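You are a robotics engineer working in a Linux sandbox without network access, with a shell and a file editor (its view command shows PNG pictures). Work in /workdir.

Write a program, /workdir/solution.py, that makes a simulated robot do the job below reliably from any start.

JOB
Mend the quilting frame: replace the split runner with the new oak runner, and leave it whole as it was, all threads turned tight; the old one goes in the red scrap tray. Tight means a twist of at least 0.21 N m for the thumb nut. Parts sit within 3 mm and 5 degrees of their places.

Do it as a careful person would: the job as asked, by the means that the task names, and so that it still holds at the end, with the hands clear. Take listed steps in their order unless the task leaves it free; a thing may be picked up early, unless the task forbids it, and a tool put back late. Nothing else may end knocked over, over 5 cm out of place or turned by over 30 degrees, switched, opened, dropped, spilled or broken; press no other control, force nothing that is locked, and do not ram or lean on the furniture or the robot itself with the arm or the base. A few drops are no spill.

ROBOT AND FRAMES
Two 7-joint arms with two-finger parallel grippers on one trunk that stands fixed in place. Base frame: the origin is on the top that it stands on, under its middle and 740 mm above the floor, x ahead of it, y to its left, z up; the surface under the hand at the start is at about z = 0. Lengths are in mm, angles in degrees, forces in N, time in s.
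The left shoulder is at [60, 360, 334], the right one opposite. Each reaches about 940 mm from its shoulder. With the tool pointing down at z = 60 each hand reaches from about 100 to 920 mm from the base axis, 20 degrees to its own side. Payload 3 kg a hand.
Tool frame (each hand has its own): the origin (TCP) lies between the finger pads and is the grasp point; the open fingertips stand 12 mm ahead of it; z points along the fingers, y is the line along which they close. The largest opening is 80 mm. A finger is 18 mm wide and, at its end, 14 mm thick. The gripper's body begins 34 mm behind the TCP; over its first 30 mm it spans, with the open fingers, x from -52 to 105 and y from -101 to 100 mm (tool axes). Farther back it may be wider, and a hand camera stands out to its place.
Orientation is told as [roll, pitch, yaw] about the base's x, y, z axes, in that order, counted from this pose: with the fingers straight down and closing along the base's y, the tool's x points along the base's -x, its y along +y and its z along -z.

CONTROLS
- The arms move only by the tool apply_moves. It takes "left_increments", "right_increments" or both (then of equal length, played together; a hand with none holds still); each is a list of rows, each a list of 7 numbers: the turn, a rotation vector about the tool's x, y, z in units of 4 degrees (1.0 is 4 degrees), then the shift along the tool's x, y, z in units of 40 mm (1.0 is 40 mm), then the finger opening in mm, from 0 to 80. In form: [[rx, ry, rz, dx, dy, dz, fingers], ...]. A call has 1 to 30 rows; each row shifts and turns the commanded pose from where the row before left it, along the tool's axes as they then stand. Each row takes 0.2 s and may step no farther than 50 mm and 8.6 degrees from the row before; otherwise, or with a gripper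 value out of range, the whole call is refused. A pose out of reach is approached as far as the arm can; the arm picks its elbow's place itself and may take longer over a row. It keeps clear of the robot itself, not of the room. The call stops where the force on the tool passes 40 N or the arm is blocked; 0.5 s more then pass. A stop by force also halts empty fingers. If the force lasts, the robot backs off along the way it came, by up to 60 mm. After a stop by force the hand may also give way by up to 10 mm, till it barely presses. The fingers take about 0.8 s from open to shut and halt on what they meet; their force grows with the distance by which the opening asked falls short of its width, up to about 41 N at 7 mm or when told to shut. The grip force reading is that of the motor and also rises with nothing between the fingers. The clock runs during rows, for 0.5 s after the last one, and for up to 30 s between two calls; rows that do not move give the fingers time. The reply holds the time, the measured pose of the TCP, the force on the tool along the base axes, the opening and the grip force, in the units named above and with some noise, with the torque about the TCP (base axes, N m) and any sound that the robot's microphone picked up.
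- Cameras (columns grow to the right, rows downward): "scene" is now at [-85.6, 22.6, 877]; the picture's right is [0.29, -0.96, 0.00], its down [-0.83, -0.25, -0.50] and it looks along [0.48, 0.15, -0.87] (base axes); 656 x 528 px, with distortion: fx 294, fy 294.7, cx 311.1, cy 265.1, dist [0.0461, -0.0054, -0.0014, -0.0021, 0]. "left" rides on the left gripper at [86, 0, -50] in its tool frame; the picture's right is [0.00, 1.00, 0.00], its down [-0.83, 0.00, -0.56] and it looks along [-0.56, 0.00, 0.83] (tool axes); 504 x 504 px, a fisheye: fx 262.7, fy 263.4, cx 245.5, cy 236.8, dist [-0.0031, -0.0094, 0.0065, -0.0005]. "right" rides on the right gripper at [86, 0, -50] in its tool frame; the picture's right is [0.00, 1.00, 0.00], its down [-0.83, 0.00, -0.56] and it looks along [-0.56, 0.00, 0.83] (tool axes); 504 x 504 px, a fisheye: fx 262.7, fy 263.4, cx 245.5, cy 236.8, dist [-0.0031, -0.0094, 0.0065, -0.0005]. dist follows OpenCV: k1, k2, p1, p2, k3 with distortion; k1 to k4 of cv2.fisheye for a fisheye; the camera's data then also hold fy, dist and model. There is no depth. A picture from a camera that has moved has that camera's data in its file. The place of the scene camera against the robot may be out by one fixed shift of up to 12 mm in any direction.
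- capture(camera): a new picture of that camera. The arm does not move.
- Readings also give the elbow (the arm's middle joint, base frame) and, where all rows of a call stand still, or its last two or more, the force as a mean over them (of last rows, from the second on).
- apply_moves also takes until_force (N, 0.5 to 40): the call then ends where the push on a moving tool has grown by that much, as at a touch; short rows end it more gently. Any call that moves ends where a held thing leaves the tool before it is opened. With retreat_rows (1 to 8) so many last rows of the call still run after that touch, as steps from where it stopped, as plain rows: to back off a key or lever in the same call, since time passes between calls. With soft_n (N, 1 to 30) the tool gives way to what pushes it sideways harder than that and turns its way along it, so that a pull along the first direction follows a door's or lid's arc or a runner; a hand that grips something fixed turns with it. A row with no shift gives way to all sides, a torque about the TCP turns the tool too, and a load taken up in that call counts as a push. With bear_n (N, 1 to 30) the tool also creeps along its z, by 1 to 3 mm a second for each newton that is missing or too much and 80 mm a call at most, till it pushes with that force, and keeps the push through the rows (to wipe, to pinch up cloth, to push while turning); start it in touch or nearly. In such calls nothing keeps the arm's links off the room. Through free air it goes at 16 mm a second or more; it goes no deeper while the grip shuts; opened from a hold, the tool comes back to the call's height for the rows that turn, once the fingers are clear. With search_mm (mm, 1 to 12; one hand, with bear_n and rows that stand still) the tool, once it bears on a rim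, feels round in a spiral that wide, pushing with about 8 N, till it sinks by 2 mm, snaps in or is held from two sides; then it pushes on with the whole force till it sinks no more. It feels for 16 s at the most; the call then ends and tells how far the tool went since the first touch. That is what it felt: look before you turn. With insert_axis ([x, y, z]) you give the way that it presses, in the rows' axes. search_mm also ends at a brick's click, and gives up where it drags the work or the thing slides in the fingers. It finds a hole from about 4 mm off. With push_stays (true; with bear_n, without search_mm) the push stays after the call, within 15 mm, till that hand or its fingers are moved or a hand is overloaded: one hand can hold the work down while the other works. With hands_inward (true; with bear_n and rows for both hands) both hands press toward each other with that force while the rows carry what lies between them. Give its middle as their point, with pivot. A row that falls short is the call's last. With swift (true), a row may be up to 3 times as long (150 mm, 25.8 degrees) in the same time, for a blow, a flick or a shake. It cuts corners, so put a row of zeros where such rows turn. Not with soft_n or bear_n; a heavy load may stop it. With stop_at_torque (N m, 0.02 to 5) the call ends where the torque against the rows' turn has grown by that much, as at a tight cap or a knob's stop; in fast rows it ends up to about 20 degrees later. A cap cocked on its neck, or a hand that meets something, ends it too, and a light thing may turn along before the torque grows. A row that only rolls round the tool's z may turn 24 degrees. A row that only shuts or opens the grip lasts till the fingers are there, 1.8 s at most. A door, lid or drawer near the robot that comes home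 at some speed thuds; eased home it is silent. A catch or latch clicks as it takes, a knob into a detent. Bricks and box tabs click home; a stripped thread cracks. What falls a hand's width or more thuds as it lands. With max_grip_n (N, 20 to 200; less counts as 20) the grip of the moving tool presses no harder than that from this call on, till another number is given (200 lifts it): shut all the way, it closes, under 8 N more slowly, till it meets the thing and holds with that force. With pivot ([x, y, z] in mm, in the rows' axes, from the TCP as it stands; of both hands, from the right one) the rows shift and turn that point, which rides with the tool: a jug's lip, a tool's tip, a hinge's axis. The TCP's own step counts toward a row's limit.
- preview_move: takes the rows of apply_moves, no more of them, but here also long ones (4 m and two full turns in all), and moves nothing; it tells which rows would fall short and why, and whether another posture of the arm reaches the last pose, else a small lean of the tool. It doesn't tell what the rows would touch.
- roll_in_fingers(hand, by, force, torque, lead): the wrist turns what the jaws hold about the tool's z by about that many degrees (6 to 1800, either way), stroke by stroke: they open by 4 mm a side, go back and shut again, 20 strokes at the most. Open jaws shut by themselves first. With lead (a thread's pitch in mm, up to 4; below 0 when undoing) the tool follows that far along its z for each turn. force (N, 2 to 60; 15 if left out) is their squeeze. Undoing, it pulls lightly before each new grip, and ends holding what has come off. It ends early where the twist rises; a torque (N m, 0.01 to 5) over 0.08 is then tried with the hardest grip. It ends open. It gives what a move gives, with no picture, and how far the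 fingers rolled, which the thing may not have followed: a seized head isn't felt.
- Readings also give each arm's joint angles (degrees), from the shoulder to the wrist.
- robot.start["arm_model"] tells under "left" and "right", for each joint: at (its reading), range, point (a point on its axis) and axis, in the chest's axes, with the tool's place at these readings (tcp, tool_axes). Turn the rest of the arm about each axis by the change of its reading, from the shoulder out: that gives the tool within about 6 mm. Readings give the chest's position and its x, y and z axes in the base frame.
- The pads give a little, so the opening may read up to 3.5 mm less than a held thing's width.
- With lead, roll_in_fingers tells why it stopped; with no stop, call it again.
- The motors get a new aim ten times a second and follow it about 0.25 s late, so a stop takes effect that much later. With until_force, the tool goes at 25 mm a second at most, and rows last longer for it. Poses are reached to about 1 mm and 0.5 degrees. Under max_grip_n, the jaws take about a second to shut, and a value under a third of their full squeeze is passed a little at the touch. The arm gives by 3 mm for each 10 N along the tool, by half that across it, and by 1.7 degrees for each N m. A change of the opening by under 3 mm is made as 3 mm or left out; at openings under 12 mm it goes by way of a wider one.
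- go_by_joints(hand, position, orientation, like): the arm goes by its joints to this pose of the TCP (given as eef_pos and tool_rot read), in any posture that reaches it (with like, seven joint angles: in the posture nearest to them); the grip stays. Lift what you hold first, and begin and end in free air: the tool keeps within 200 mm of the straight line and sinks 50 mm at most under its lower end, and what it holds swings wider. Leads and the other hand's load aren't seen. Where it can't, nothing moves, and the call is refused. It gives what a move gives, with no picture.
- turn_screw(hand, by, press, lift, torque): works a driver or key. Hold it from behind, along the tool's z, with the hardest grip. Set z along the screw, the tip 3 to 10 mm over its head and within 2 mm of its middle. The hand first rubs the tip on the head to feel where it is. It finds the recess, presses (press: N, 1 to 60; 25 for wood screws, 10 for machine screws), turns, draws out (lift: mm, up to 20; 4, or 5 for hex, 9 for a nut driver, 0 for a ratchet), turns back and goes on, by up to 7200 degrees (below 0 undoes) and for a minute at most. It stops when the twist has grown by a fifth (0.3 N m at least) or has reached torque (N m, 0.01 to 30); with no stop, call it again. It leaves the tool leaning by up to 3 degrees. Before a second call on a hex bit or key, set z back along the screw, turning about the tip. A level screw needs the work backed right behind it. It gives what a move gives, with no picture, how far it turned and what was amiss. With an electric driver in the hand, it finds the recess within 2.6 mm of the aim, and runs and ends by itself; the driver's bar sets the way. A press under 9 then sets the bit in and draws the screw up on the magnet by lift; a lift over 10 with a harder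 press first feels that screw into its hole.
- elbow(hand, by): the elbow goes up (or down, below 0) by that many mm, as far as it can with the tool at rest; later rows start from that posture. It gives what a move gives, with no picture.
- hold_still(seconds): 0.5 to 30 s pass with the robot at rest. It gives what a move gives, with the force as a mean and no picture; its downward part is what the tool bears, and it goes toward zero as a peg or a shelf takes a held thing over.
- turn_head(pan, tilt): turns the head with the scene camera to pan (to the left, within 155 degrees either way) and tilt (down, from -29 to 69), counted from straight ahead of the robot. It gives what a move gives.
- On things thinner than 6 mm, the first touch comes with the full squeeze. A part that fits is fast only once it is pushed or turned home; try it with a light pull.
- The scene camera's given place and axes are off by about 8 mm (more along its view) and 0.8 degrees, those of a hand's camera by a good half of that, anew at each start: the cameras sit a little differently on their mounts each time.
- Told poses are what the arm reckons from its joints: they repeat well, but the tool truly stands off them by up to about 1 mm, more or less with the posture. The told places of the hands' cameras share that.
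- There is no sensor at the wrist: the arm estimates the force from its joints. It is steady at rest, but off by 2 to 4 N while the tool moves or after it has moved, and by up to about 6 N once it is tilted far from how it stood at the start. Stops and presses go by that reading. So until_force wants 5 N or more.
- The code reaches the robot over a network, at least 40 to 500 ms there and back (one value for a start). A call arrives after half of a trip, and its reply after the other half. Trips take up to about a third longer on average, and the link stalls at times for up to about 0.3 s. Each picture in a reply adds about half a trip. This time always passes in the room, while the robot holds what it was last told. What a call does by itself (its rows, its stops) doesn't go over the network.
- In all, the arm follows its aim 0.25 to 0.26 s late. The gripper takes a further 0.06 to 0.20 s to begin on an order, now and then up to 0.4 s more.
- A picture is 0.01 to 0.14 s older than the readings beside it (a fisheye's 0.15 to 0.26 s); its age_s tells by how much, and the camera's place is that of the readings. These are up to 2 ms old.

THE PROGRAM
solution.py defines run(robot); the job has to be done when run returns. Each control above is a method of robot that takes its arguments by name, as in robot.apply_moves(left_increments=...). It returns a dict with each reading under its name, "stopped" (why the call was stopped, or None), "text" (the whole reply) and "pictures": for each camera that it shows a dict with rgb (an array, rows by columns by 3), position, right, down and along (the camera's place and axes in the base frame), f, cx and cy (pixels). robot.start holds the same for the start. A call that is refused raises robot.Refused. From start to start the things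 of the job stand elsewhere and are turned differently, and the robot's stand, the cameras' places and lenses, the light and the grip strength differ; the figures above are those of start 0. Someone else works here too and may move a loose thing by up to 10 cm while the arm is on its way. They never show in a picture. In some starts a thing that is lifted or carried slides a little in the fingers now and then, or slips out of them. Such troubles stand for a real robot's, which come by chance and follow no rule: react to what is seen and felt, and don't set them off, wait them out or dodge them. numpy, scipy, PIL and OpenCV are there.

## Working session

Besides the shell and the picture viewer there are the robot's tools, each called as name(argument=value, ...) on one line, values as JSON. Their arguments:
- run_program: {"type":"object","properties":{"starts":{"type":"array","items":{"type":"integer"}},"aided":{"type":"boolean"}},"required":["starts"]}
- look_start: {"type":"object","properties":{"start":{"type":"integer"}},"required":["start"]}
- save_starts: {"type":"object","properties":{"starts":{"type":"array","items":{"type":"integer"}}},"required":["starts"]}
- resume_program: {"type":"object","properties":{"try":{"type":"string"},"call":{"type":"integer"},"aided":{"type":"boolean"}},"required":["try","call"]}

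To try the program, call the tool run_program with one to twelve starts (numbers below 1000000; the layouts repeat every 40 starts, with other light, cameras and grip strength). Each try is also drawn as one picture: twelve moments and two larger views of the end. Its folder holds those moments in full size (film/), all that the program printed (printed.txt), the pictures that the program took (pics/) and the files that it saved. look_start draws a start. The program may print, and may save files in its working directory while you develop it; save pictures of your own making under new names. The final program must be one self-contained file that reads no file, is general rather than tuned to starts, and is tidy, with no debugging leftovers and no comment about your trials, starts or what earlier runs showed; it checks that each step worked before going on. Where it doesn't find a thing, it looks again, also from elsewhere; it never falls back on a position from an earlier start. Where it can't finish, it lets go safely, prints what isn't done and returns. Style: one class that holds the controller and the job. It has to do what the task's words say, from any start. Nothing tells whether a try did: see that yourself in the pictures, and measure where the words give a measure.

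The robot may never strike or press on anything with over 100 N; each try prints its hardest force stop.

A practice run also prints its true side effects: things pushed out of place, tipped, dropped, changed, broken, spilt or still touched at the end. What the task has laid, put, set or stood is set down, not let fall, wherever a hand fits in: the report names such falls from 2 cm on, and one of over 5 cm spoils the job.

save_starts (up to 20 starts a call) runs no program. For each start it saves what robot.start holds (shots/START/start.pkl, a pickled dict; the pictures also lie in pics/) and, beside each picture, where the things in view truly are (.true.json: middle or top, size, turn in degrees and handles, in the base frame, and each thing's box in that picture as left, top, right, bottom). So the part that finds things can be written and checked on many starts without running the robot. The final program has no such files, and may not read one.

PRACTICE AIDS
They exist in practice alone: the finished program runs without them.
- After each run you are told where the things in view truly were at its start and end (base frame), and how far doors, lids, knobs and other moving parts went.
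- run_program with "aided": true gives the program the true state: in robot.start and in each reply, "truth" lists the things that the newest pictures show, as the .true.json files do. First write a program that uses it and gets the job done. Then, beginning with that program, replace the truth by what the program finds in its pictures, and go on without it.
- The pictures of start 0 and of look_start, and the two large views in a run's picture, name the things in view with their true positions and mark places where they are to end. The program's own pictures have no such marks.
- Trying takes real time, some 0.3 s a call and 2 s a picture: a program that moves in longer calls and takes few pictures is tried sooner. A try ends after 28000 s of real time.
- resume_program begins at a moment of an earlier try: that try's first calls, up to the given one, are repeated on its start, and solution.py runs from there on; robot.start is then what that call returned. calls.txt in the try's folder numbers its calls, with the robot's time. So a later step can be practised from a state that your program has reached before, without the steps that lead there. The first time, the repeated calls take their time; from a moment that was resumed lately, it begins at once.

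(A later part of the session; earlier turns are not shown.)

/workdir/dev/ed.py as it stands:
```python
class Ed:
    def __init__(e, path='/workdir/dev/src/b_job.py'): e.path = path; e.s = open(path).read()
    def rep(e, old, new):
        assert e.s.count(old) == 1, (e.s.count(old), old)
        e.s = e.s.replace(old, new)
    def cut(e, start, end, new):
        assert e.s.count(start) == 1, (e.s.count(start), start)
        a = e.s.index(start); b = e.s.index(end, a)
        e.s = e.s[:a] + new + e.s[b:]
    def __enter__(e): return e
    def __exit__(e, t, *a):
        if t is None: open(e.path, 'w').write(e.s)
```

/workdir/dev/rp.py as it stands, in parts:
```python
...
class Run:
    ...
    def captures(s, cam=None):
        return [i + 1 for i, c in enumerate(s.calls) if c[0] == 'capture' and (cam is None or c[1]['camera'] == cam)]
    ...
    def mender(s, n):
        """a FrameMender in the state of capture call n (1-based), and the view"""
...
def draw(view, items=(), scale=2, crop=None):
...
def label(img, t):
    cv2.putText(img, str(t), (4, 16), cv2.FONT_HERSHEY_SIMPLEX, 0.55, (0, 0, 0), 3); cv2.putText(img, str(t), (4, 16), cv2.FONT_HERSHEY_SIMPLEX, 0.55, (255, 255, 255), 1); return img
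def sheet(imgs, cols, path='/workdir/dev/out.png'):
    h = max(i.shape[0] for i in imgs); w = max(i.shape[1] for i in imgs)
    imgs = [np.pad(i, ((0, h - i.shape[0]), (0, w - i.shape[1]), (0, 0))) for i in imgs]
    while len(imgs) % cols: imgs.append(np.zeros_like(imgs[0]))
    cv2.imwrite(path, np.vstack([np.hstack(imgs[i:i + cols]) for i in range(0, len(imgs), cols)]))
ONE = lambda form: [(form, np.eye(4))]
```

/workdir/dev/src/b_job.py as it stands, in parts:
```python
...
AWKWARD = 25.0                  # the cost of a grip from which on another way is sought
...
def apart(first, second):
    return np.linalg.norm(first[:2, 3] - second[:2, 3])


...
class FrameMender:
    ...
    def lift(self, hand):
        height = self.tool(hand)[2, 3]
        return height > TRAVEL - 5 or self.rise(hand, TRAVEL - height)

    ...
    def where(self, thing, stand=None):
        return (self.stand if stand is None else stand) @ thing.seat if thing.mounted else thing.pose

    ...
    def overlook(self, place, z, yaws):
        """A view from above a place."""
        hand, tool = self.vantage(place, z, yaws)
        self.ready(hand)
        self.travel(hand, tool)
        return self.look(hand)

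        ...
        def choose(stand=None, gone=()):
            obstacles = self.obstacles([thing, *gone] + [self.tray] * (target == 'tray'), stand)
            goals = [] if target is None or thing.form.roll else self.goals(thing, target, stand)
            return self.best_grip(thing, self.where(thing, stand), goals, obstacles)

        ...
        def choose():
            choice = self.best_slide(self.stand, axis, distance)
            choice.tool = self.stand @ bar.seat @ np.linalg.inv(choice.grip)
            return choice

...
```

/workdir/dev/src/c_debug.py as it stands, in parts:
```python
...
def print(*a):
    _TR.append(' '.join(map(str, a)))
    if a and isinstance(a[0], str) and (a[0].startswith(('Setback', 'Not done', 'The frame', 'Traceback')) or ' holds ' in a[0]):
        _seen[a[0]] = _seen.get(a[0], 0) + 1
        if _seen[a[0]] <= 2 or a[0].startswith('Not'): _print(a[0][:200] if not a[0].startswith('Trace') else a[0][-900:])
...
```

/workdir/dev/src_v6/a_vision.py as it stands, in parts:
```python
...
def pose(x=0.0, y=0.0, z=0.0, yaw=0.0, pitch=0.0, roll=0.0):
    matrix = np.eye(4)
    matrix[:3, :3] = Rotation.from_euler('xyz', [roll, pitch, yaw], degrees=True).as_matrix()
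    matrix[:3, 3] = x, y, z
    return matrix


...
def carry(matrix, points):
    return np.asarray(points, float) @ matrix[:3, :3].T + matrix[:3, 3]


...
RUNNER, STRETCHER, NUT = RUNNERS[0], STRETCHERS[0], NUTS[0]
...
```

```bash
cd /workdir/runs; grep -a -l "crack" */trace.txt | head; grep -a -h "!!" 019_*/trace.txt | cut -c18-120 | sort | uniq -c | sort -rn | head; cd ../dev; python3 - <<'E'
from ed import Ed
with Ed() as e:
    e.rep("""                self.lift(hand)
                choice = choose()
                continue
""", """                self.lift(hand)
                choice = choose()
                if choice.cost > AWKWARD and apart(self.where(thing), place) > 8:
                    raise RuntimeError(f'{thing.name} has been moved to an awkward place')
                continue
""")
    e.rep("""            for side in (0, 120, 240):
                views.append(self.overlook(middle, 220, 60 * attempt + side + np.array([0, 30, -30])))
""", """            back, z = (130, 180) if attempt == 1 else (0, 220)
            for yaw in 60 * attempt + np.array([0, 120, 240]):
                place = carry(pose(*middle, 0, yaw), [-back, 0, 0])[:2]
                views.append(self.overlook(place, z, yaw + np.array([0, 30, -30])))
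""")
E
cat > t.py <<'E'
from rp import *
R = Run('019_start122')
c = [n for n in R.captures() if 745 < n < 800]
print(c)
imgs = []
for n in c[:15]:
    m, v = R.mender(n)
    imgs.append(label(cv2.resize(draw(v, [(ONE(NUT), pose(356, 13, 0))], 1), (400, 400)), n))
sheet(imgs, 5)
E
python3 t.py; sed -n 517,560p /workdir/runs/019_start122/trace.txt | cut -c1-170
```

```text
      1  go_by_joints stopped (right hand): the held thing left the tool; the commanded pose is now the measure
      1  apply_moves stopped in row 5 (right hand): the held thing left the tool; the commanded pose is now the
      1  apply_moves stopped in row 4 (right hand): the held thing left the tool; the commanded pose is now the
      1  apply_moves stopped in row 4 (left hand): the held thing left the tool; the commanded pose is now the 
      1  apply_moves stopped in row 3 (left hand): the held thing left the tool; the commanded pose is now the 
[750, 754, 759, 762, 765, 768, 771, 776, 780, 783, 786, 789, 792, 795, 798]
 1236.3 #745 >transfer thumb nut 4 seat
 1236.3 #745  >take thumb nut 4 seat
 1244.1 #750    recognise view (362.7 109.2 0.0 y-97.0) 130 2.00 0 [10,10,1.50,0.10] f -> fit(362.3 109.2 0.0 y-97.3) s0.92 n46 d0.62 
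 1244.1 #750   see_loose view thumb nut 4 -> True 
 1247.1 #754    recognise view (362.3 109.2 0.0 y-97.3) 130 2.00 0 [10,10,1.50,0.10] f -> fit(356.0 11.8 -0.0 y-97.6) s0.89 n44 d1.86 
 1247.1 #754   see_loose view thumb nut 4 -> False 
 1247.1 #754   >sight thumb nut 4
 1254.7 #759     recognise view (362.3 109.2 0.0 y-97.3) 280 2.00 0 [10,10,1.50,0.10] f -> fit(547.1 279.7 0.0 y-97.2) s0.45 n23 d1.69 
 1254.7 #759    see_loose view thumb nut 4 280 90 -> False 
 1258.9 #762     recognise view (362.3 109.2 0.0 y-97.3) 280 2.00 0 [10,10,1.50,0.10] f -> fit(561.0 369.6 0.1 y-97.3) s0.45 n23 d1.86 
 1258.9 #762    see_loose view thumb nut 4 280 90 -> False 
 1258.9 #762    >find_lost thumb nut 4
 1261.2 #765     see_frame view 30 -> True (343.3 -71.4 -0.3 y-10.8)
 1266.3 #768     see_frame view 30 -> True (343.1 -71.4 0.2 y-10.8)
 1271.3 #771     see_frame view 30 -> True (343.0 -70.9 0.0 y-10.8)
 1271.3 #771    find_lost -> None LOST r0 (357.5 12.1 -0.5 y0.6)
 1271.3 #771   sight -> None 
 1303.8 #776    recognise view (357.5 12.1 0.0 y0.6) 130 2.00 0 [10,10,1.50,0.10] f -> fit(356.6 11.5 -0.0 y0.4) s0.73 n11 d1.08 
 1303.8 #776   see_loose view thumb nut 4 -> False 
 1303.8 #776   >sight thumb nut 4
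 1311.3 #780     recognise view (357.5 12.1 0.0 y0.6) 280 2.00 0 [10,10,1.50,0.10] f -> fit(558.0 283.0 -0.0 y0.7) s0.55 n28 d1.81 
 1311.3 #780    see_loose view thumb nut 4 280 90 -> False 
 1315.5 #783     recognise view (357.5 12.1 0.0 y0.6) 280 2.00 0 [10,10,1.50,0.10] f -> fit(259.2 5.7 0.1 y0.6) s0.39 n15 d0.75 
 1315.5 #783    see_loose view thumb nut 4 280 90 -> False 
 1315.5 #783    >find_lost thumb nut 4
 1319.8 #786     see_frame view 30 -> True (343.2 -71.1 -0.2 y-10.8)
 1324.8 #789     see_frame view 30 -> True (343.0 -71.3 0.0 y-10.7)
 1329.8 #792     see_frame view 30 -> True (343.0 -71.0 -0.2 y-10.8)
 1356.9 #795     see_frame view 30 -> True (343.0 -70.8 -0.4 y-10.8)
 1361.9 #798     see_frame view 30 -> True (343.0 -71.3 -0.0 y-10.8)
 1369.1 #801     see_frame view 30 -> True (343.1 -71.2 -0.2 y-10.8)
 1395.1 #804     see_frame view 30 -> True (343.1 -71.4 0.1 y-10.8)
 1400.1 #807     see_frame view 30 -> True (343.4 -71.3 0.0 y-10.8)
 1407.9 #810     see_frame view 30 -> True (343.2 -71.0 0.4 y-10.9)
 1435.0 #813     see_frame view 30 -> True (343.0 -70.8 -0.2 y-10.7)
 1442.9 #816     see_frame view 30 -> True (342.9 -71.1 -0.6 y-10.8)
 1447.9 #819     see_frame view 30 -> True (342.9 -70.9 -0.4 y-10.8)
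 1476.4 #822     see_frame view 30 -> True (343.0 -70.8 0.5 y-10.9)
 1484.3 #825     see_frame view 30 -> True (343.2 -71.3 0.3 y-10.9)
 1489.9 #828     see_frame view 30 -> True (342.8 -71.7 0.0 y-11.1)
 1517.7 #832     see_frame view 30 -> True (342.4 -71.7 -0.6 y-10.6)
 1524.4 #836      recognise view (342.4 -71.7 0.0 y-10.6) 30 2.50 -> fit(347.3 -43.5 0.0 y-43.6) s0.09 n2 d5.57 
 1524.4 #836     see_frame view 30 -> False (342.4 -71.7 -0.6 y-10.6)
 1536.4 #841     see_frame view 30 -> True (343.0 -71.2 0.6 y-10.8)
```

View /workdir/dev/out.png

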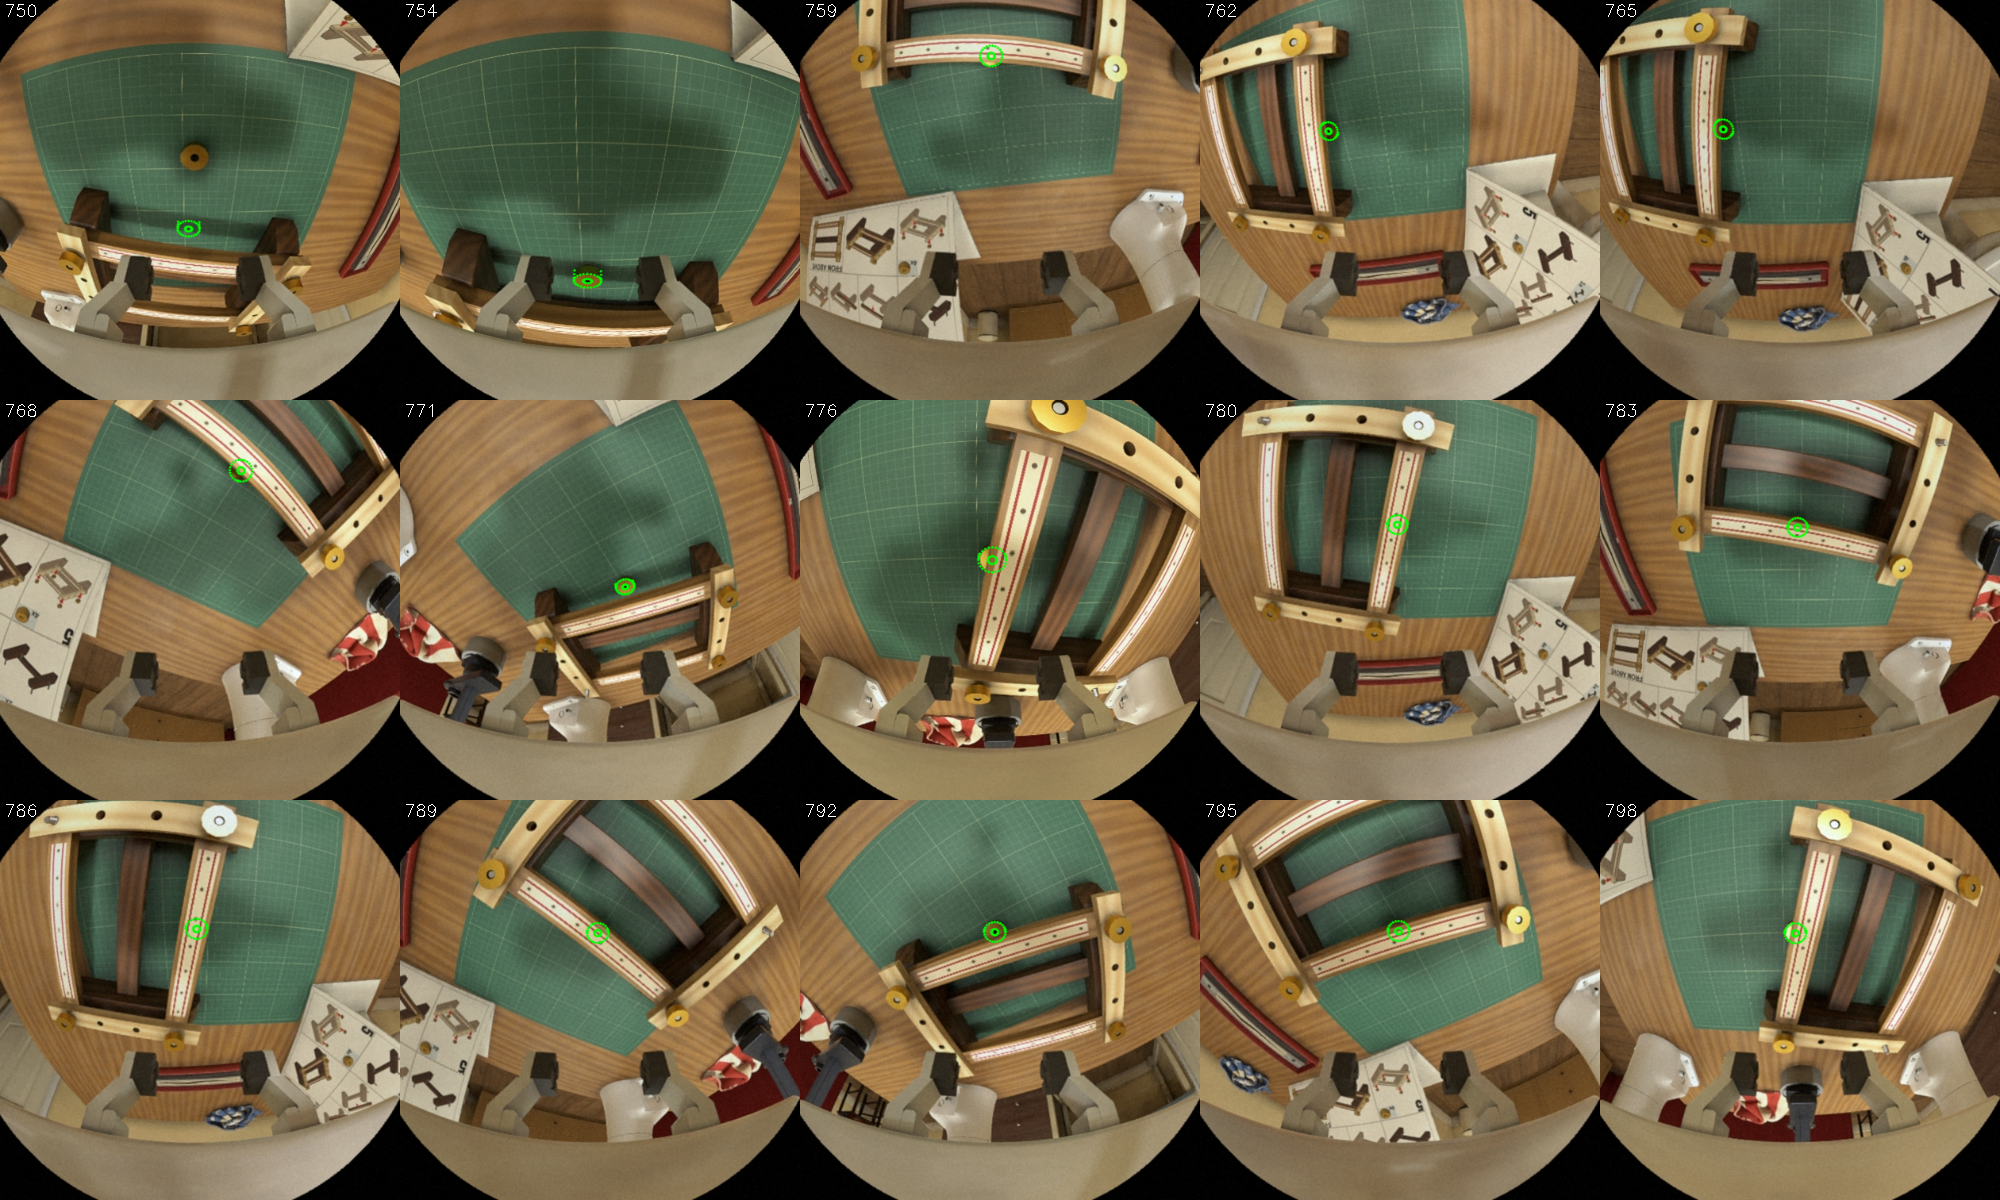

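```bash
cd /workdir/dev; ls; wc -l src/*; cat build.sh; ls /workdir/runs | tail -15
```

```text
0_plan.png
16_plan.png
17_plan.png
20_plan.png
61_plan.png
67_plan.png
base.py
base2.py
build.sh
build_drop.sh
cal006.npy
cam.py
e1.py
e2.py
ed.py
edit1.py
geo.py
geo2.py
kin.py
leaf.png
m.png
m2.png
m_a.png
m_b.png
mont.py
out.png
p0.txt
p1.txt
p2.txt
rp.py
s_job.py
s_job2.py
s_mech.py
s_tip.py
shotsheet.py
src
src_v1
src_v2
src_v3
src_v4
src_v5
src_v6
surv.py
surveys.pkl
t.py
t1.py
t2.py
t3.py
t4.py
t5.py
t6.py
t7.py
t_cal.py
t_dims.py
t_ground.py
t_plan.py
t_scene.py
truth.py
viz.py
x_dither.py
   428 src/a_vision.py
  1264 src/b_job.py
    75 src/c_debug.py
    69 src/d_drop.py
  1836 total
#!/bin/bash
cd /workdir/dev
if [ "$1" = final ]; then cat src/a_vision.py src/b_job.py > ../solution.py; else cat src/a_vision.py src/b_job.py src/c_debug.py > ../solution.py; fi
python3 -m py_compile ../solution.py && rm -rf ../__pycache__ && wc -l ../solution.py
016_start7
017_start1
018_start1
019_start120
019_start121
019_start122
019_start123
019_start124
019_start125
019_start126
019_start127
019_start128
019_start129
019_start130
019_start131
```

```bash
cd /workdir/dev; cat src/a_vision.py
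```

```text
"""Mends the quilting frame: exchanges its split runner for the new oak one.

Lengths are in mm and angles in degrees. A pose is a 4 x 4 matrix. A part's origin is the middle
of its underside, with x along its length. A hand's origin is the TCP, with z up the wrist, y along
the closing line of the fingers and the camera on the side of -x.
"""
from itertools import islice, product
from types import SimpleNamespace

import cv2
import numpy as np
from scipy.spatial.transform import Rotation

SIDES = (1, -1)
STUD_X, STUD_Y = 125.0, 78.0
FOOT_TOP, RUNNER_TOP, STRETCHER_TOP, STUD_TOP = 50.0, 68.0, 82.0, 96.0


# ---------------------------------------------------------------- poses

def pose(x=0.0, y=0.0, z=0.0, yaw=0.0, pitch=0.0, roll=0.0):
    matrix = np.eye(4)
    matrix[:3, :3] = Rotation.from_euler('xyz', [roll, pitch, yaw], degrees=True).as_matrix()
    matrix[:3, 3] = x, y, z
    return matrix


def nudge(change):
    """The pose of a shift and a rotation vector, given as six numbers."""
    matrix = np.eye(4)
    matrix[:3, :3] = cv2.Rodrigues(np.radians(np.asarray(change[3:6], float)))[0]
    matrix[:3, 3] = change[:3]
    return matrix


def difference(first, second):
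    """The six numbers of the nudge that takes the first pose to the second."""
    step = np.linalg.inv(first) @ second
    return np.r_[step[:3, 3], Rotation.from_matrix(step[:3, :3]).as_rotvec(degrees=True)]


def carry(matrix, points):
    return np.asarray(points, float) @ matrix[:3, :3].T + matrix[:3, 3]


def heading(matrix):
    return np.degrees(np.arctan2(matrix[1, 0], matrix[0, 0]))


def wrap(angle, period=360.0):
    return (angle + period / 2) % period - period / 2


def unit(vectors):
    return vectors / (np.linalg.norm(vectors, axis=-1, keepdims=True) + 1e-9)


# ---------------------------------------------------------------- shapes
# An edge sample is a row: point (0:3), tangent (3:6), direction across the edge (6:9), whether
# that side is known to be the brighter one (9), distance to the next like edge (10), weight (11).

def line(start, end, across, bright=0, grain=14.0, weight=1.0):
    start, end = np.array(start, float), np.array(end, float)
    count = max(3, int(np.linalg.norm(end - start) / 5))
    points = start + np.outer((np.arange(count) + 0.5) / count, end - start)
    return np.c_[points, np.tile([*unit(end - start), *across, bright, grain, weight], (count, 1))]


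def ring(x, y, z, radius, bright=0, weight=1.0, count=14):
    angle = np.arange(count) * 2 * np.pi / count
    out = np.c_[np.cos(angle), np.sin(angle), np.zeros(count)]
    return np.c_[[x, y, z] + radius * out, np.cross([0, 0, 1], out), out,
                 np.tile([bright, 2 * radius, weight], (count, 1))]


def rectangle(half_x, half_y, z, x=0.0, **style):
    sides = [line([x - half_x, s * half_y, z], [x + half_x, s * half_y, z], [0, -s, 0], **style) for s in SIDES]
    ends = [line([x + s * half_x, -half_y, z], [x + s * half_x, half_y, z], [-s, 0, 0], **style) for s in SIDES]
    return np.vstack(sides + ends)


def moved(matrix, edges):
    return np.c_[carry(matrix, edges[:, :3]), edges[:, 3:6] @ matrix[:3, :3].T,
                 edges[:, 6:9] @ matrix[:3, :3].T, edges[:, 9:]]


def solid(half_x, half_y, bottom, top, x=0.0, y=0.0, axis=None):
    """A box, or a cylinder along the axis with that index."""
    return SimpleNamespace(middle=np.array([x, y, (bottom + top) / 2]), axis=axis,
                           half=np.array([half_x, half_y, (top - bottom) / 2]))


def shape(edges, solids, roll=0):
    """A thing as it rests: upright, rolled by 90 so that its top faces -y, or rolled by 180."""
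    half = np.max([np.abs(body.middle) + body.half for body in solids], 0) * [1, 1, 0.5]
    return SimpleNamespace(edges=np.vstack(edges), solids=solids, half=half, height=2 * half[2], roll=roll,
                           round=solids[0].axis == 2, depth=15.0 if half[2] < 8.5 else 2 * half[2] + 1)


def bar_shapes(half_x, half_y, height, holes, tape, **style):
    """A bar upright, on its side and, if that looks different, upside down."""
    def box(half_y, height, **top):
        return [rectangle(half_x, half_y, height, **top), rectangle(half_x, half_y, 0, weight=0.2)]

    flanks = [moved(pose(0, height / 2, half_y, roll=90), marks) for marks in holes + tape]
    flanks += [moved(pose(0, -height / 2, half_y, roll=-90), marks) for marks in holes]
    body = [solid(half_x, half_y, 0, height)]
    shapes = [shape(box(half_y, height, **style) + holes + tape, body),
              shape(box(height / 2, 2 * half_y) + flanks, [solid(half_x, height / 2, 0, 2 * half_y)], 90)]
    return shapes + [shape(box(half_y, height) + holes, body, 180)] * bool(tape)


def runner_shapes(whole):
    tape = [rectangle(100, 10, 18.2, bright=1, grain=10.0)]
    tape += [line([-98, s * (6 + t), 18.2], [98, s * (6 + t), 18.2], [0, s * t, 0], 1, 2.0, 0.4)
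             for s in SIDES for t in SIDES]
    if whole:
        tape += [ring(30.67 * k, 0, 18.2, 1.7, bright=1, weight=0.6, count=8) for k in range(-3, 4)]
    return bar_shapes(150, 15, 18, [ring(s * STUD_X, 0, 18, 4.8, bright=1) for s in SIDES], tape, weight=0.4)


def nut_shapes():
    """A thumb nut upright, on its rim and upside down; its head is 12 thick and has a boss under it."""
    def head(z, **style):
        return ring(0, 0, z, 13.7, count=24, **style)

    hole, boss = ring(0, 0, 16, 4.3, bright=1), ring(0, 0, 16, 8.8)
    rims = np.vstack([moved(pose(0, y, 13.7, roll=90), edges) for y, edges in
                      [(8, head(16)), (8, head(4)), (24, boss)]])
    rims[:, 6:9] = unit(rims[:, 6:9] + np.outer(np.sign(rims[:, 1]), [0, 1, 0]))
    holes = [moved(pose(0, 8 * s, 13.7, roll=90 * s), hole) for s in SIDES]
    return [shape([head(16), hole], [solid(13.7, 13.7, 0, 16, axis=2)]),
            shape([rims] + holes, [solid(13.7, 6, 0, 27.4, 0, -2, 1), solid(8.8, 2, 4.9, 22.5, 0, 6, 1)], 90),
            shape([head(12), head(0, weight=0.5), hole, boss],
                  [solid(13.7, 13.7, 0, 12, axis=2), solid(8.8, 8.8, 12, 16, axis=2)], 180)]


def stand_shape():
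    edges = [line([-107, s * 14.7, 28], [107, s * 14.7, 28], [0, s, 0], weight=0.5) for s in SIDES]
    solids = [solid(107, 14.7, 10, 28)]
    for s in SIDES:
        edges.append(rectangle(17.5, 112, 0, s * STUD_X, weight=0.3))
        edges += [line([s * x, -96, FOOT_TOP], [s * x, 96, FOOT_TOP], [1, 0, 0], weight=0.5) for x in (107.5, 142.5)]
        solids += [solid(17.5, 96, 0, FOOT_TOP, s * STUD_X), solid(17.5, 112, 0, 36, s * STUD_X)]
        for t in SIDES:
            edges.append(ring(s * STUD_X, t * STUD_Y, STUD_TOP - 0.5, 3.5, weight=1.5, count=10))
            solids.append(solid(4, 4, FOOT_TOP, STUD_TOP - 1, s * STUD_X, t * STUD_Y, 2))
    return shape(edges, solids)


STAND = stand_shape()
RUNNERS, SPLIT_RUNNERS, NUTS = runner_shapes(True), runner_shapes(False), nut_shapes()
STRETCHERS = bar_shapes(112, 14, 14, [ring(x, 0, 14, 4.7, bright=1, weight=1.5) for x in (-78, -26, 26, 78)], [],
                        bright=1)
RUNNER, STRETCHER, NUT = RUNNERS[0], STRETCHERS[0], NUTS[0]
TRAY = shape([rectangle(172.5, 45, 22), rectangle(172.5, 45, 0, weight=0.5)], [solid(172.5, 45, 0, 22)])
LEAFLET_SOLIDS = [solid(218, 102 - 12.5 * k, 0, 45 * (k + 1), 0, 12.5 * k) for k in range(6)]


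def on_leaflet(across, up):
    """Points of the leaflet's sheet, which leans back over its foot."""
    across, up = (a.ravel() for a in np.broadcast_arrays(across, up))
    return np.c_[across, up * 150 / 297 - 96.5, up * 265 / 297]


def hand_solids(opening):
    """What of a hand stands in its own camera's view."""
    solids = [solid(44, 105, 33, 100, 8)]
    for s in SIDES:
        solids += [solid(12, 12, -14, 14, 0, s * (opening / 2 + 10)), solid(14, 24, 8, 40, 0, s * (opening / 2 + 26))]
    return solids


# ---------------------------------------------------------------- pictures

def project(view, points, camera=None):
    camera = view.camera if camera is None else camera
    x, y, z = np.moveaxis((points - camera[:3, 3]) @ camera[:3, :3], -1, 0)
    lens = view.lens
    k = lens['dist']
    if lens['model'] == 'fisheye':
        radius = np.hypot(x, y) + 1e-9
        angle = np.arctan2(radius, z)
        scale = angle * np.polyval([k[3], k[2], k[1], k[0], 1], angle ** 2) / radius
        u, v = x * scale, y * scale
    else:
        a, b = x / np.maximum(z, 1.0), y / np.maximum(z, 1.0)
        r2 = np.minimum(a * a + b * b, 3.0)
        scale = np.polyval([k[4], k[1], k[0], 1], r2)
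        u = a * scale + 2 * k[2] * a * b + k[3] * (r2 + 2 * a * a)
        v = b * scale + 2 * k[3] * a * b + k[2] * (r2 + 2 * b * b)
    return np.stack([lens['f'] * u + lens['cx'], lens['fy'] * v + lens['cy']], -1)


def view_of(picture, correction):
    told = np.eye(4)
    told[:3] = np.c_[picture['right'], picture['down'], picture['along'], picture['position']]
    image = cv2.GaussianBlur(picture['rgb'].astype(np.float32), (0, 0), 0.6)
    usable = np.zeros(image.shape[:2], np.uint8)
    usable[3:-3, 3:-3] = 1
    if picture['model'] == 'fisheye':
        v, u = np.indices(usable.shape)
        usable[np.hypot(u - picture['cx'], v - picture['cy']) > 1.08 * picture['f']] = 0
    return SimpleNamespace(lens=picture, image=image, usable=usable, told=told, camera=told @ nudge(correction),
                           blocks=[])


def sample(image, pixels, mode=cv2.INTER_LINEAR):
    return cv2.remap(image, pixels.astype(np.float32), None, mode)


def hidden(eye, points, matrix, solids, margin):
    """Which points have one of the solids between them and the eye."""
    inverse = np.linalg.inv(matrix)
    local = carry(inverse, points)
    ray = carry(inverse, eye) - local
    ray[np.abs(ray) < 1e-6] = 1e-6
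    blocked = np.zeros(len(points), bool)
    for body in solids:
        start, half = local - body.middle, body.half + margin
        first, second = (-half - start) / ray, (half - start) / ray
        enter = np.minimum(first, second).max(1).clip(0)
        leave = np.maximum(first, second).min(1).clip(None, 1)
        hit = enter < leave
        if body.axis is not None:
            offset, way = np.delete(start, body.axis, 1), np.delete(ray, body.axis, 1)
            nearest = np.clip(-(offset * way).sum(1) / (way ** 2).sum(1), enter, leave)
            hit &= np.linalg.norm(offset + nearest[:, None] * way, axis=1) < half[0]
        blocked |= hit
    return blocked


def outline(form, eye):
    """A shape's edges, with the flanks of its cylinders as seen from the eye."""
    edges = [form.edges]
    for body in form.solids:
        if body.axis is not None:
            side = unit(np.cross(eye - body.middle, np.eye(3)[body.axis]))
            reach = np.eye(3)[body.axis] * (body.half - 1)
            for s in SIDES:
                flank = body.middle + s * body.half[0] * side
                edges += [line(flank - reach, flank + reach, s * side, 0, 2 * body.half[0], 1.5)]
    return np.vstack(edges)


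def seen_edges(view, model, where):
    """The edges of a model, a list of (shape, pose), that the view can show; in the model's axes."""
    eye = view.camera[:3, 3]
    placed = [(form, where @ seat) for form, seat in model]
    found = []
    for index, (form, matrix) in enumerate(placed):
        edges = outline(form, carry(np.linalg.inv(matrix), eye))
        points = carry(matrix, edges[:, :3])
        blocked = sample(view.usable, project(view, points)[None], cv2.INTER_NEAREST)[0] == 0
        for other, (other_form, other_matrix) in enumerate(placed):
            blocked |= hidden(eye, points, other_matrix, other_form.solids, -0.3 if other == index else 0.8)
        for solids, other_matrix in view.blocks:
            blocked |= hidden(eye, points, other_matrix, solids, 0.8)
        found.append(moved(model[index][1], edges[~blocked]))
    return np.vstack(found)


def match(view, model, where, reach):
    """Looks across each edge, up to reach away, for where the picture has it."""
    edges = seen_edges(view, model, where)
    world = moved(where, edges)
    pixels = project(view, world[:, :3])
    tangent = unit(project(view, world[:, :3] + 0.2 * world[:, 3:6]) - pixels)
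    normal = tangent[:, ::-1] * [1, -1]
    across = ((project(view, world[:, :3] + 0.2 * world[:, 6:9]) - pixels) * normal).sum(1) / 0.2
    normal *= np.sign(across)[:, None]
    scale = view.lens['f'] / np.linalg.norm(world[:, :3] - view.camera[:3, 3], axis=1)
    window = np.clip(reach * scale, 1.5, 14.0)
    keep = np.abs(across) * edges[:, 10] > np.maximum(2.2, 1.2 * window)
    edges, pixels, tangent, normal, window = (a[keep] for a in (edges, pixels, tangent, normal, window))
    found = SimpleNamespace(view=view, points=edges[:, :3], normal=normal, pixels=pixels, window=window,
                            due=edges[:, 11], weight=edges[:, 11])
    if not keep.any():
        return found
    steps = np.arange(-2 * int(window.max() + 2), 2 * int(window.max() + 2) + 1) / 2
    track = pixels[:, None] + steps[:, None] * normal[:, None]
    spread = np.clip(edges[:, 10] * scale[keep] / 12, 0.3, 1.5)[:, None, None] * tangent[:, None]
    profile = sum(sample(view.image, track + k * spread, cv2.INTER_CUBIC) for k in (-1, 0, 1)) / 3
    slope, steps = profile[:, 2:] - profile[:, :-2], steps[1:-1]
    strength = np.where(edges[:, 9:10] > 0, slope.mean(2).clip(0), np.sqrt((slope ** 2).mean(2)))
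    peak = (strength[:, 1:-1] >= strength[:, :-2]) & (strength[:, 1:-1] > strength[:, 2:])
    contrast = strength / (profile[:, 1:-1].mean(2).clip(0) + 25)
    nearness = (1 - (steps[1:-1] / (window[:, None] + 0.75)) ** 2).clip(0)
    merit = peak * np.sqrt(contrast[:, 1:-1]) * nearness
    rows, best = np.arange(len(edges)), merit.argmax(1) + 1
    before, at, after = (strength[rows, best + k] for k in (-1, 0, 1))
    offset = steps[best] + 0.25 * np.clip((after - before) / (2 * at - before - after + 1e-6), -1, 1)
    found.pixels = pixels + offset[:, None] * normal
    found.weight = edges[:, 11] * (merit.max(1) > 0) * np.clip((contrast[rows, best] - 0.015) / 0.06, 0, 1)
    return found


def solve(matches, where, prior, spread, correction=None):
    """Robust least squares for the pose that the matches show, and for the camera's correction if given."""
    def misfit(values):
        matrix = where @ nudge(values)
        cameras = [m.view.camera if correction is None else m.view.told @ nudge(values[6:]) for m in matches]
        return np.concatenate([((project(m.view, carry(matrix, m.points), camera) - m.pixels) * m.normal).sum(1)
                               for m, camera in zip(matches, cameras)])

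    weight, due, window = (np.concatenate([getattr(m, key) for m in matches]) for key in ('weight', 'due', 'window'))
    values = np.zeros(6) if correction is None else np.r_[np.zeros(6), correction]
    bias = np.r_[difference(prior, where), np.zeros(len(values) - 6)]
    stiffness = 1 / np.r_[spread, [6, 6, 6, 1, 1, 1]][:len(values)] ** 2
    errors = misfit(values)
    jacobian = np.array([(misfit(values + 0.01 * e) - errors) / 0.01 for e in np.eye(len(values))]).T
    for tolerance in (2.0, 1.0, 0.5, 0.3, 0.2, 0.2):
        trust = weight / (1 + (errors / (tolerance * window)) ** 2)
        normal_matrix = (jacobian.T * trust) @ jacobian + np.diag(stiffness)
        values = values - np.linalg.solve(normal_matrix, jacobian.T @ (trust * errors) + stiffness * (bias + values))
        errors = misfit(values)
    agreeing = (weight / (1 + (errors / 0.9) ** 4)).sum()
    return SimpleNamespace(pose=where @ nudge(values), correction=values[6:], score=agreeing / (due.sum() + 3),
                           support=agreeing, doubt=np.sqrt(np.diag(np.linalg.inv(normal_matrix))))


def fit(views, model, start, spread, reaches=(4, 4, 2, 2, 1, 1), prior=None):
    """Draws a model's pose onto the edges in the views; spread is how far each of its six numbers may go."""
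    result = SimpleNamespace(pose=start)
    for reach in reaches:
        matches = [match(view, model, result.pose, reach) for view in views]
        result = solve(matches, result.pose, start if prior is None else prior, spread)
    return result


def plan_view(view, middle, half, cell, z):
    """The picture as seen from straight above at height z, rows along y and columns along x; and where it is known."""
    axis = np.arange(-half, half + 1) * cell
    points = np.stack([*np.meshgrid(middle[0] + axis, middle[1] + axis), np.full((len(axis),) * 2, float(z))], -1)
    pixels = project(view, points)
    known = sample(view.usable, pixels, cv2.INTER_NEAREST) > 0
    for solids, matrix in view.blocks:
        coarse = points[::4, ::4]
        blocked = hidden(view.camera[:3, 3], coarse.reshape(-1, 3), matrix, solids, 1.0).reshape(coarse.shape[:2])
        known &= ~np.kron(blocked, np.ones((4, 4), bool))[:len(axis), :len(axis)]
    scale = view.lens['f'] / np.linalg.norm(view.camera[:3, 3] - [*middle[:2], z])
    image = cv2.GaussianBlur(view.image, (0, 0), max(0.1, 0.4 * cell * scale - 0.3))
    return sample(image, pixels), known


def edge_channels(image, known):
    """Per cell, the way in which it gets brighter, and the doubled angle of its colour edge."""
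    level = np.log(cv2.GaussianBlur(image, (0, 0), 0.7) + 25)
    dx, dy = cv2.Sobel(level, cv2.CV_32F, 1, 0) / 8, cv2.Sobel(level, cv2.CV_32F, 0, 1) / 8
    bright = np.dstack([dx.mean(2), dy.mean(2)])
    bright /= np.sqrt((bright ** 2).sum(2, keepdims=True) + 0.07 ** 2)
    doubled = np.dstack([(dx * dx - dy * dy).mean(2), (2 * dx * dy).mean(2)])
    doubled /= (dx * dx + dy * dy).mean(2, keepdims=True) + 0.05 ** 2
    return np.dstack([bright, doubled]) * known[..., None]


def search(view, model, middle, radius, yaws, cell, count=3):
    """The likeliest level poses of a model within radius of middle, at middle's height."""
    overhead, zenith = [], np.array([0, 0, 1e5])
    for form, seat in model:
        edges = moved(seat, outline(form, zenith))
        edges = edges[(edges[:, 10] >= 1.5 * cell) & (edges[:, 11] >= 0.4) & (np.hypot(edges[:, 5], edges[:, 8]) < 0.9)]
        for other_form, other_seat in model:
            edges = edges[~hidden(zenith, edges[:, :3], other_seat, other_form.solids, -0.3)]
        overhead.append(edges)
    edges = np.vstack(overhead)
    border, half = int(np.linalg.norm(edges[:, :2], axis=1).max() / cell + 2), int(radius / cell)
    levels, level_of = np.unique(edges[:, 2].round(), return_inverse=True)
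    channels = [edge_channels(*plan_view(view, middle, half + border, cell, middle[2] + z)) for z in levels]
    size = cv2.getOptimalDFTSize(2 * (half + border) + 1)
    padding = ((0, size - len(channels[0])),) * 2
    spectra = {(level, k): cv2.dft(np.pad(channels[level][..., k].astype(np.float32), padding))
               for level in range(len(levels)) for k in range(4)}
    best = np.full((2 * half + 1,) * 2, -np.inf)
    best_yaw = np.zeros_like(best)
    for yaw in yaws:
        turned = moved(pose(yaw=yaw), edges)
        column, row = (np.round(turned[:, :2] / cell).astype(int) + border).T
        nx, ny, signed = turned[:, 6], turned[:, 7], turned[:, 9]
        wanted = np.c_[nx * signed, ny * signed, (nx * nx - ny * ny) * (1 - signed), 2 * nx * ny * (1 - signed)]
        total = np.zeros((size, size), np.float32)
        for (level, k), spectrum in spectra.items():
            amount = wanted[:, k] * turned[:, 11] * (level_of == level)
            if amount.any():
                kernel = np.zeros((size, size), np.float32)
                np.add.at(kernel, (row, column), amount)
                total += cv2.mulSpectrums(spectrum, cv2.dft(kernel), 0, conjB=True)
        score = cv2.idft(total, flags=cv2.DFT_REAL_OUTPUT | cv2.DFT_SCALE)[:len(best), :len(best)]
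        best_yaw[score > best] = yaw
        best = np.maximum(best, score)
    found = []
    rows, columns = np.indices(best.shape)
    for _ in range(count):
        row, column = np.unravel_index(best.argmax(), best.shape)
        found.append(pose(middle[0] + (column - half) * cell, middle[1] + (row - half) * cell, middle[2],
                          best_yaw[row, column]))
        best[np.hypot(rows - row, columns - column) * cell < 15] = -np.inf
    return found


def find_leaflet(view):
    """The pose of the standing leaflet, a sheet with print on it that is brighter than its surroundings; or None."""
    def read(image, points):
        flat = (points[:, 0] + 1j * points[:, 1]) * np.exp(1j * np.radians(places[:, 2:]))
        world = np.dstack([places[:, :1] + flat.real, places[:, 1:2] + flat.imag, points[:, 2] + 0 * flat.real])
        return cv2.remap(image, project(view, world).astype(np.float32), None, cv2.INTER_LINEAR,
                         borderMode=cv2.BORDER_REPLICATE)

    def rim(outside):
        across, up = np.linspace(-190, 190, 9), np.linspace(20, 277, 7)
        return np.vstack([on_leaflet(across, -outside), on_leaflet(across, 297 + outside),
                          on_leaflet(-210 - outside, up), on_leaflet(210 + outside, up)])

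    level = np.log(view.image[..., 2] + 10)
    paper = cv2.morphologyEx(level, cv2.MORPH_CLOSE, cv2.getStructuringElement(cv2.MORPH_ELLIPSE, (15, 15)))
    ground = cv2.morphologyEx(paper, cv2.MORPH_OPEN, cv2.getStructuringElement(cv2.MORPH_ELLIPSE, (21, 21)))
    ink = cv2.GaussianBlur((ground - level).clip(0, 0.5) * (ground - np.median(ground)).clip(0, 0.5), (0, 0), 4)
    inside = on_leaflet(*np.meshgrid(np.linspace(-180, 180, 7), np.linspace(30, 260, 5)))
    places = np.array(list(product(range(-200, 1001, 40), range(-700, 801, 40), range(0, 360, 15))), float)
    x, y = (view.camera[:2, 3] - places[:, :2]).T
    places = places[y * np.cos(np.radians(places[:, 2])) - x * np.sin(np.radians(places[:, 2])) < 200]
    for step in (40, 20, 10, 5, 2.5):
        contrast = (read(paper, rim(-step - 5)) - read(paper, rim(step + 5))) / 0.3
        score = contrast.clip(0, 1).mean(1) * (read(ink, inside) / 0.08).clip(0, 1).mean(1)
        best = places[np.argsort(-score)[:60]]
        around = np.array(list(product((-1, 0, 1), repeat=3))) * [0.5, 0.5, 0.1875] * step
        places = np.unique((best[:, None] + around).reshape(-1, 3), axis=0)
    return pose(*best[0, :2], 0, best[0, 2]) if score.max() > 0.15 else None
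```

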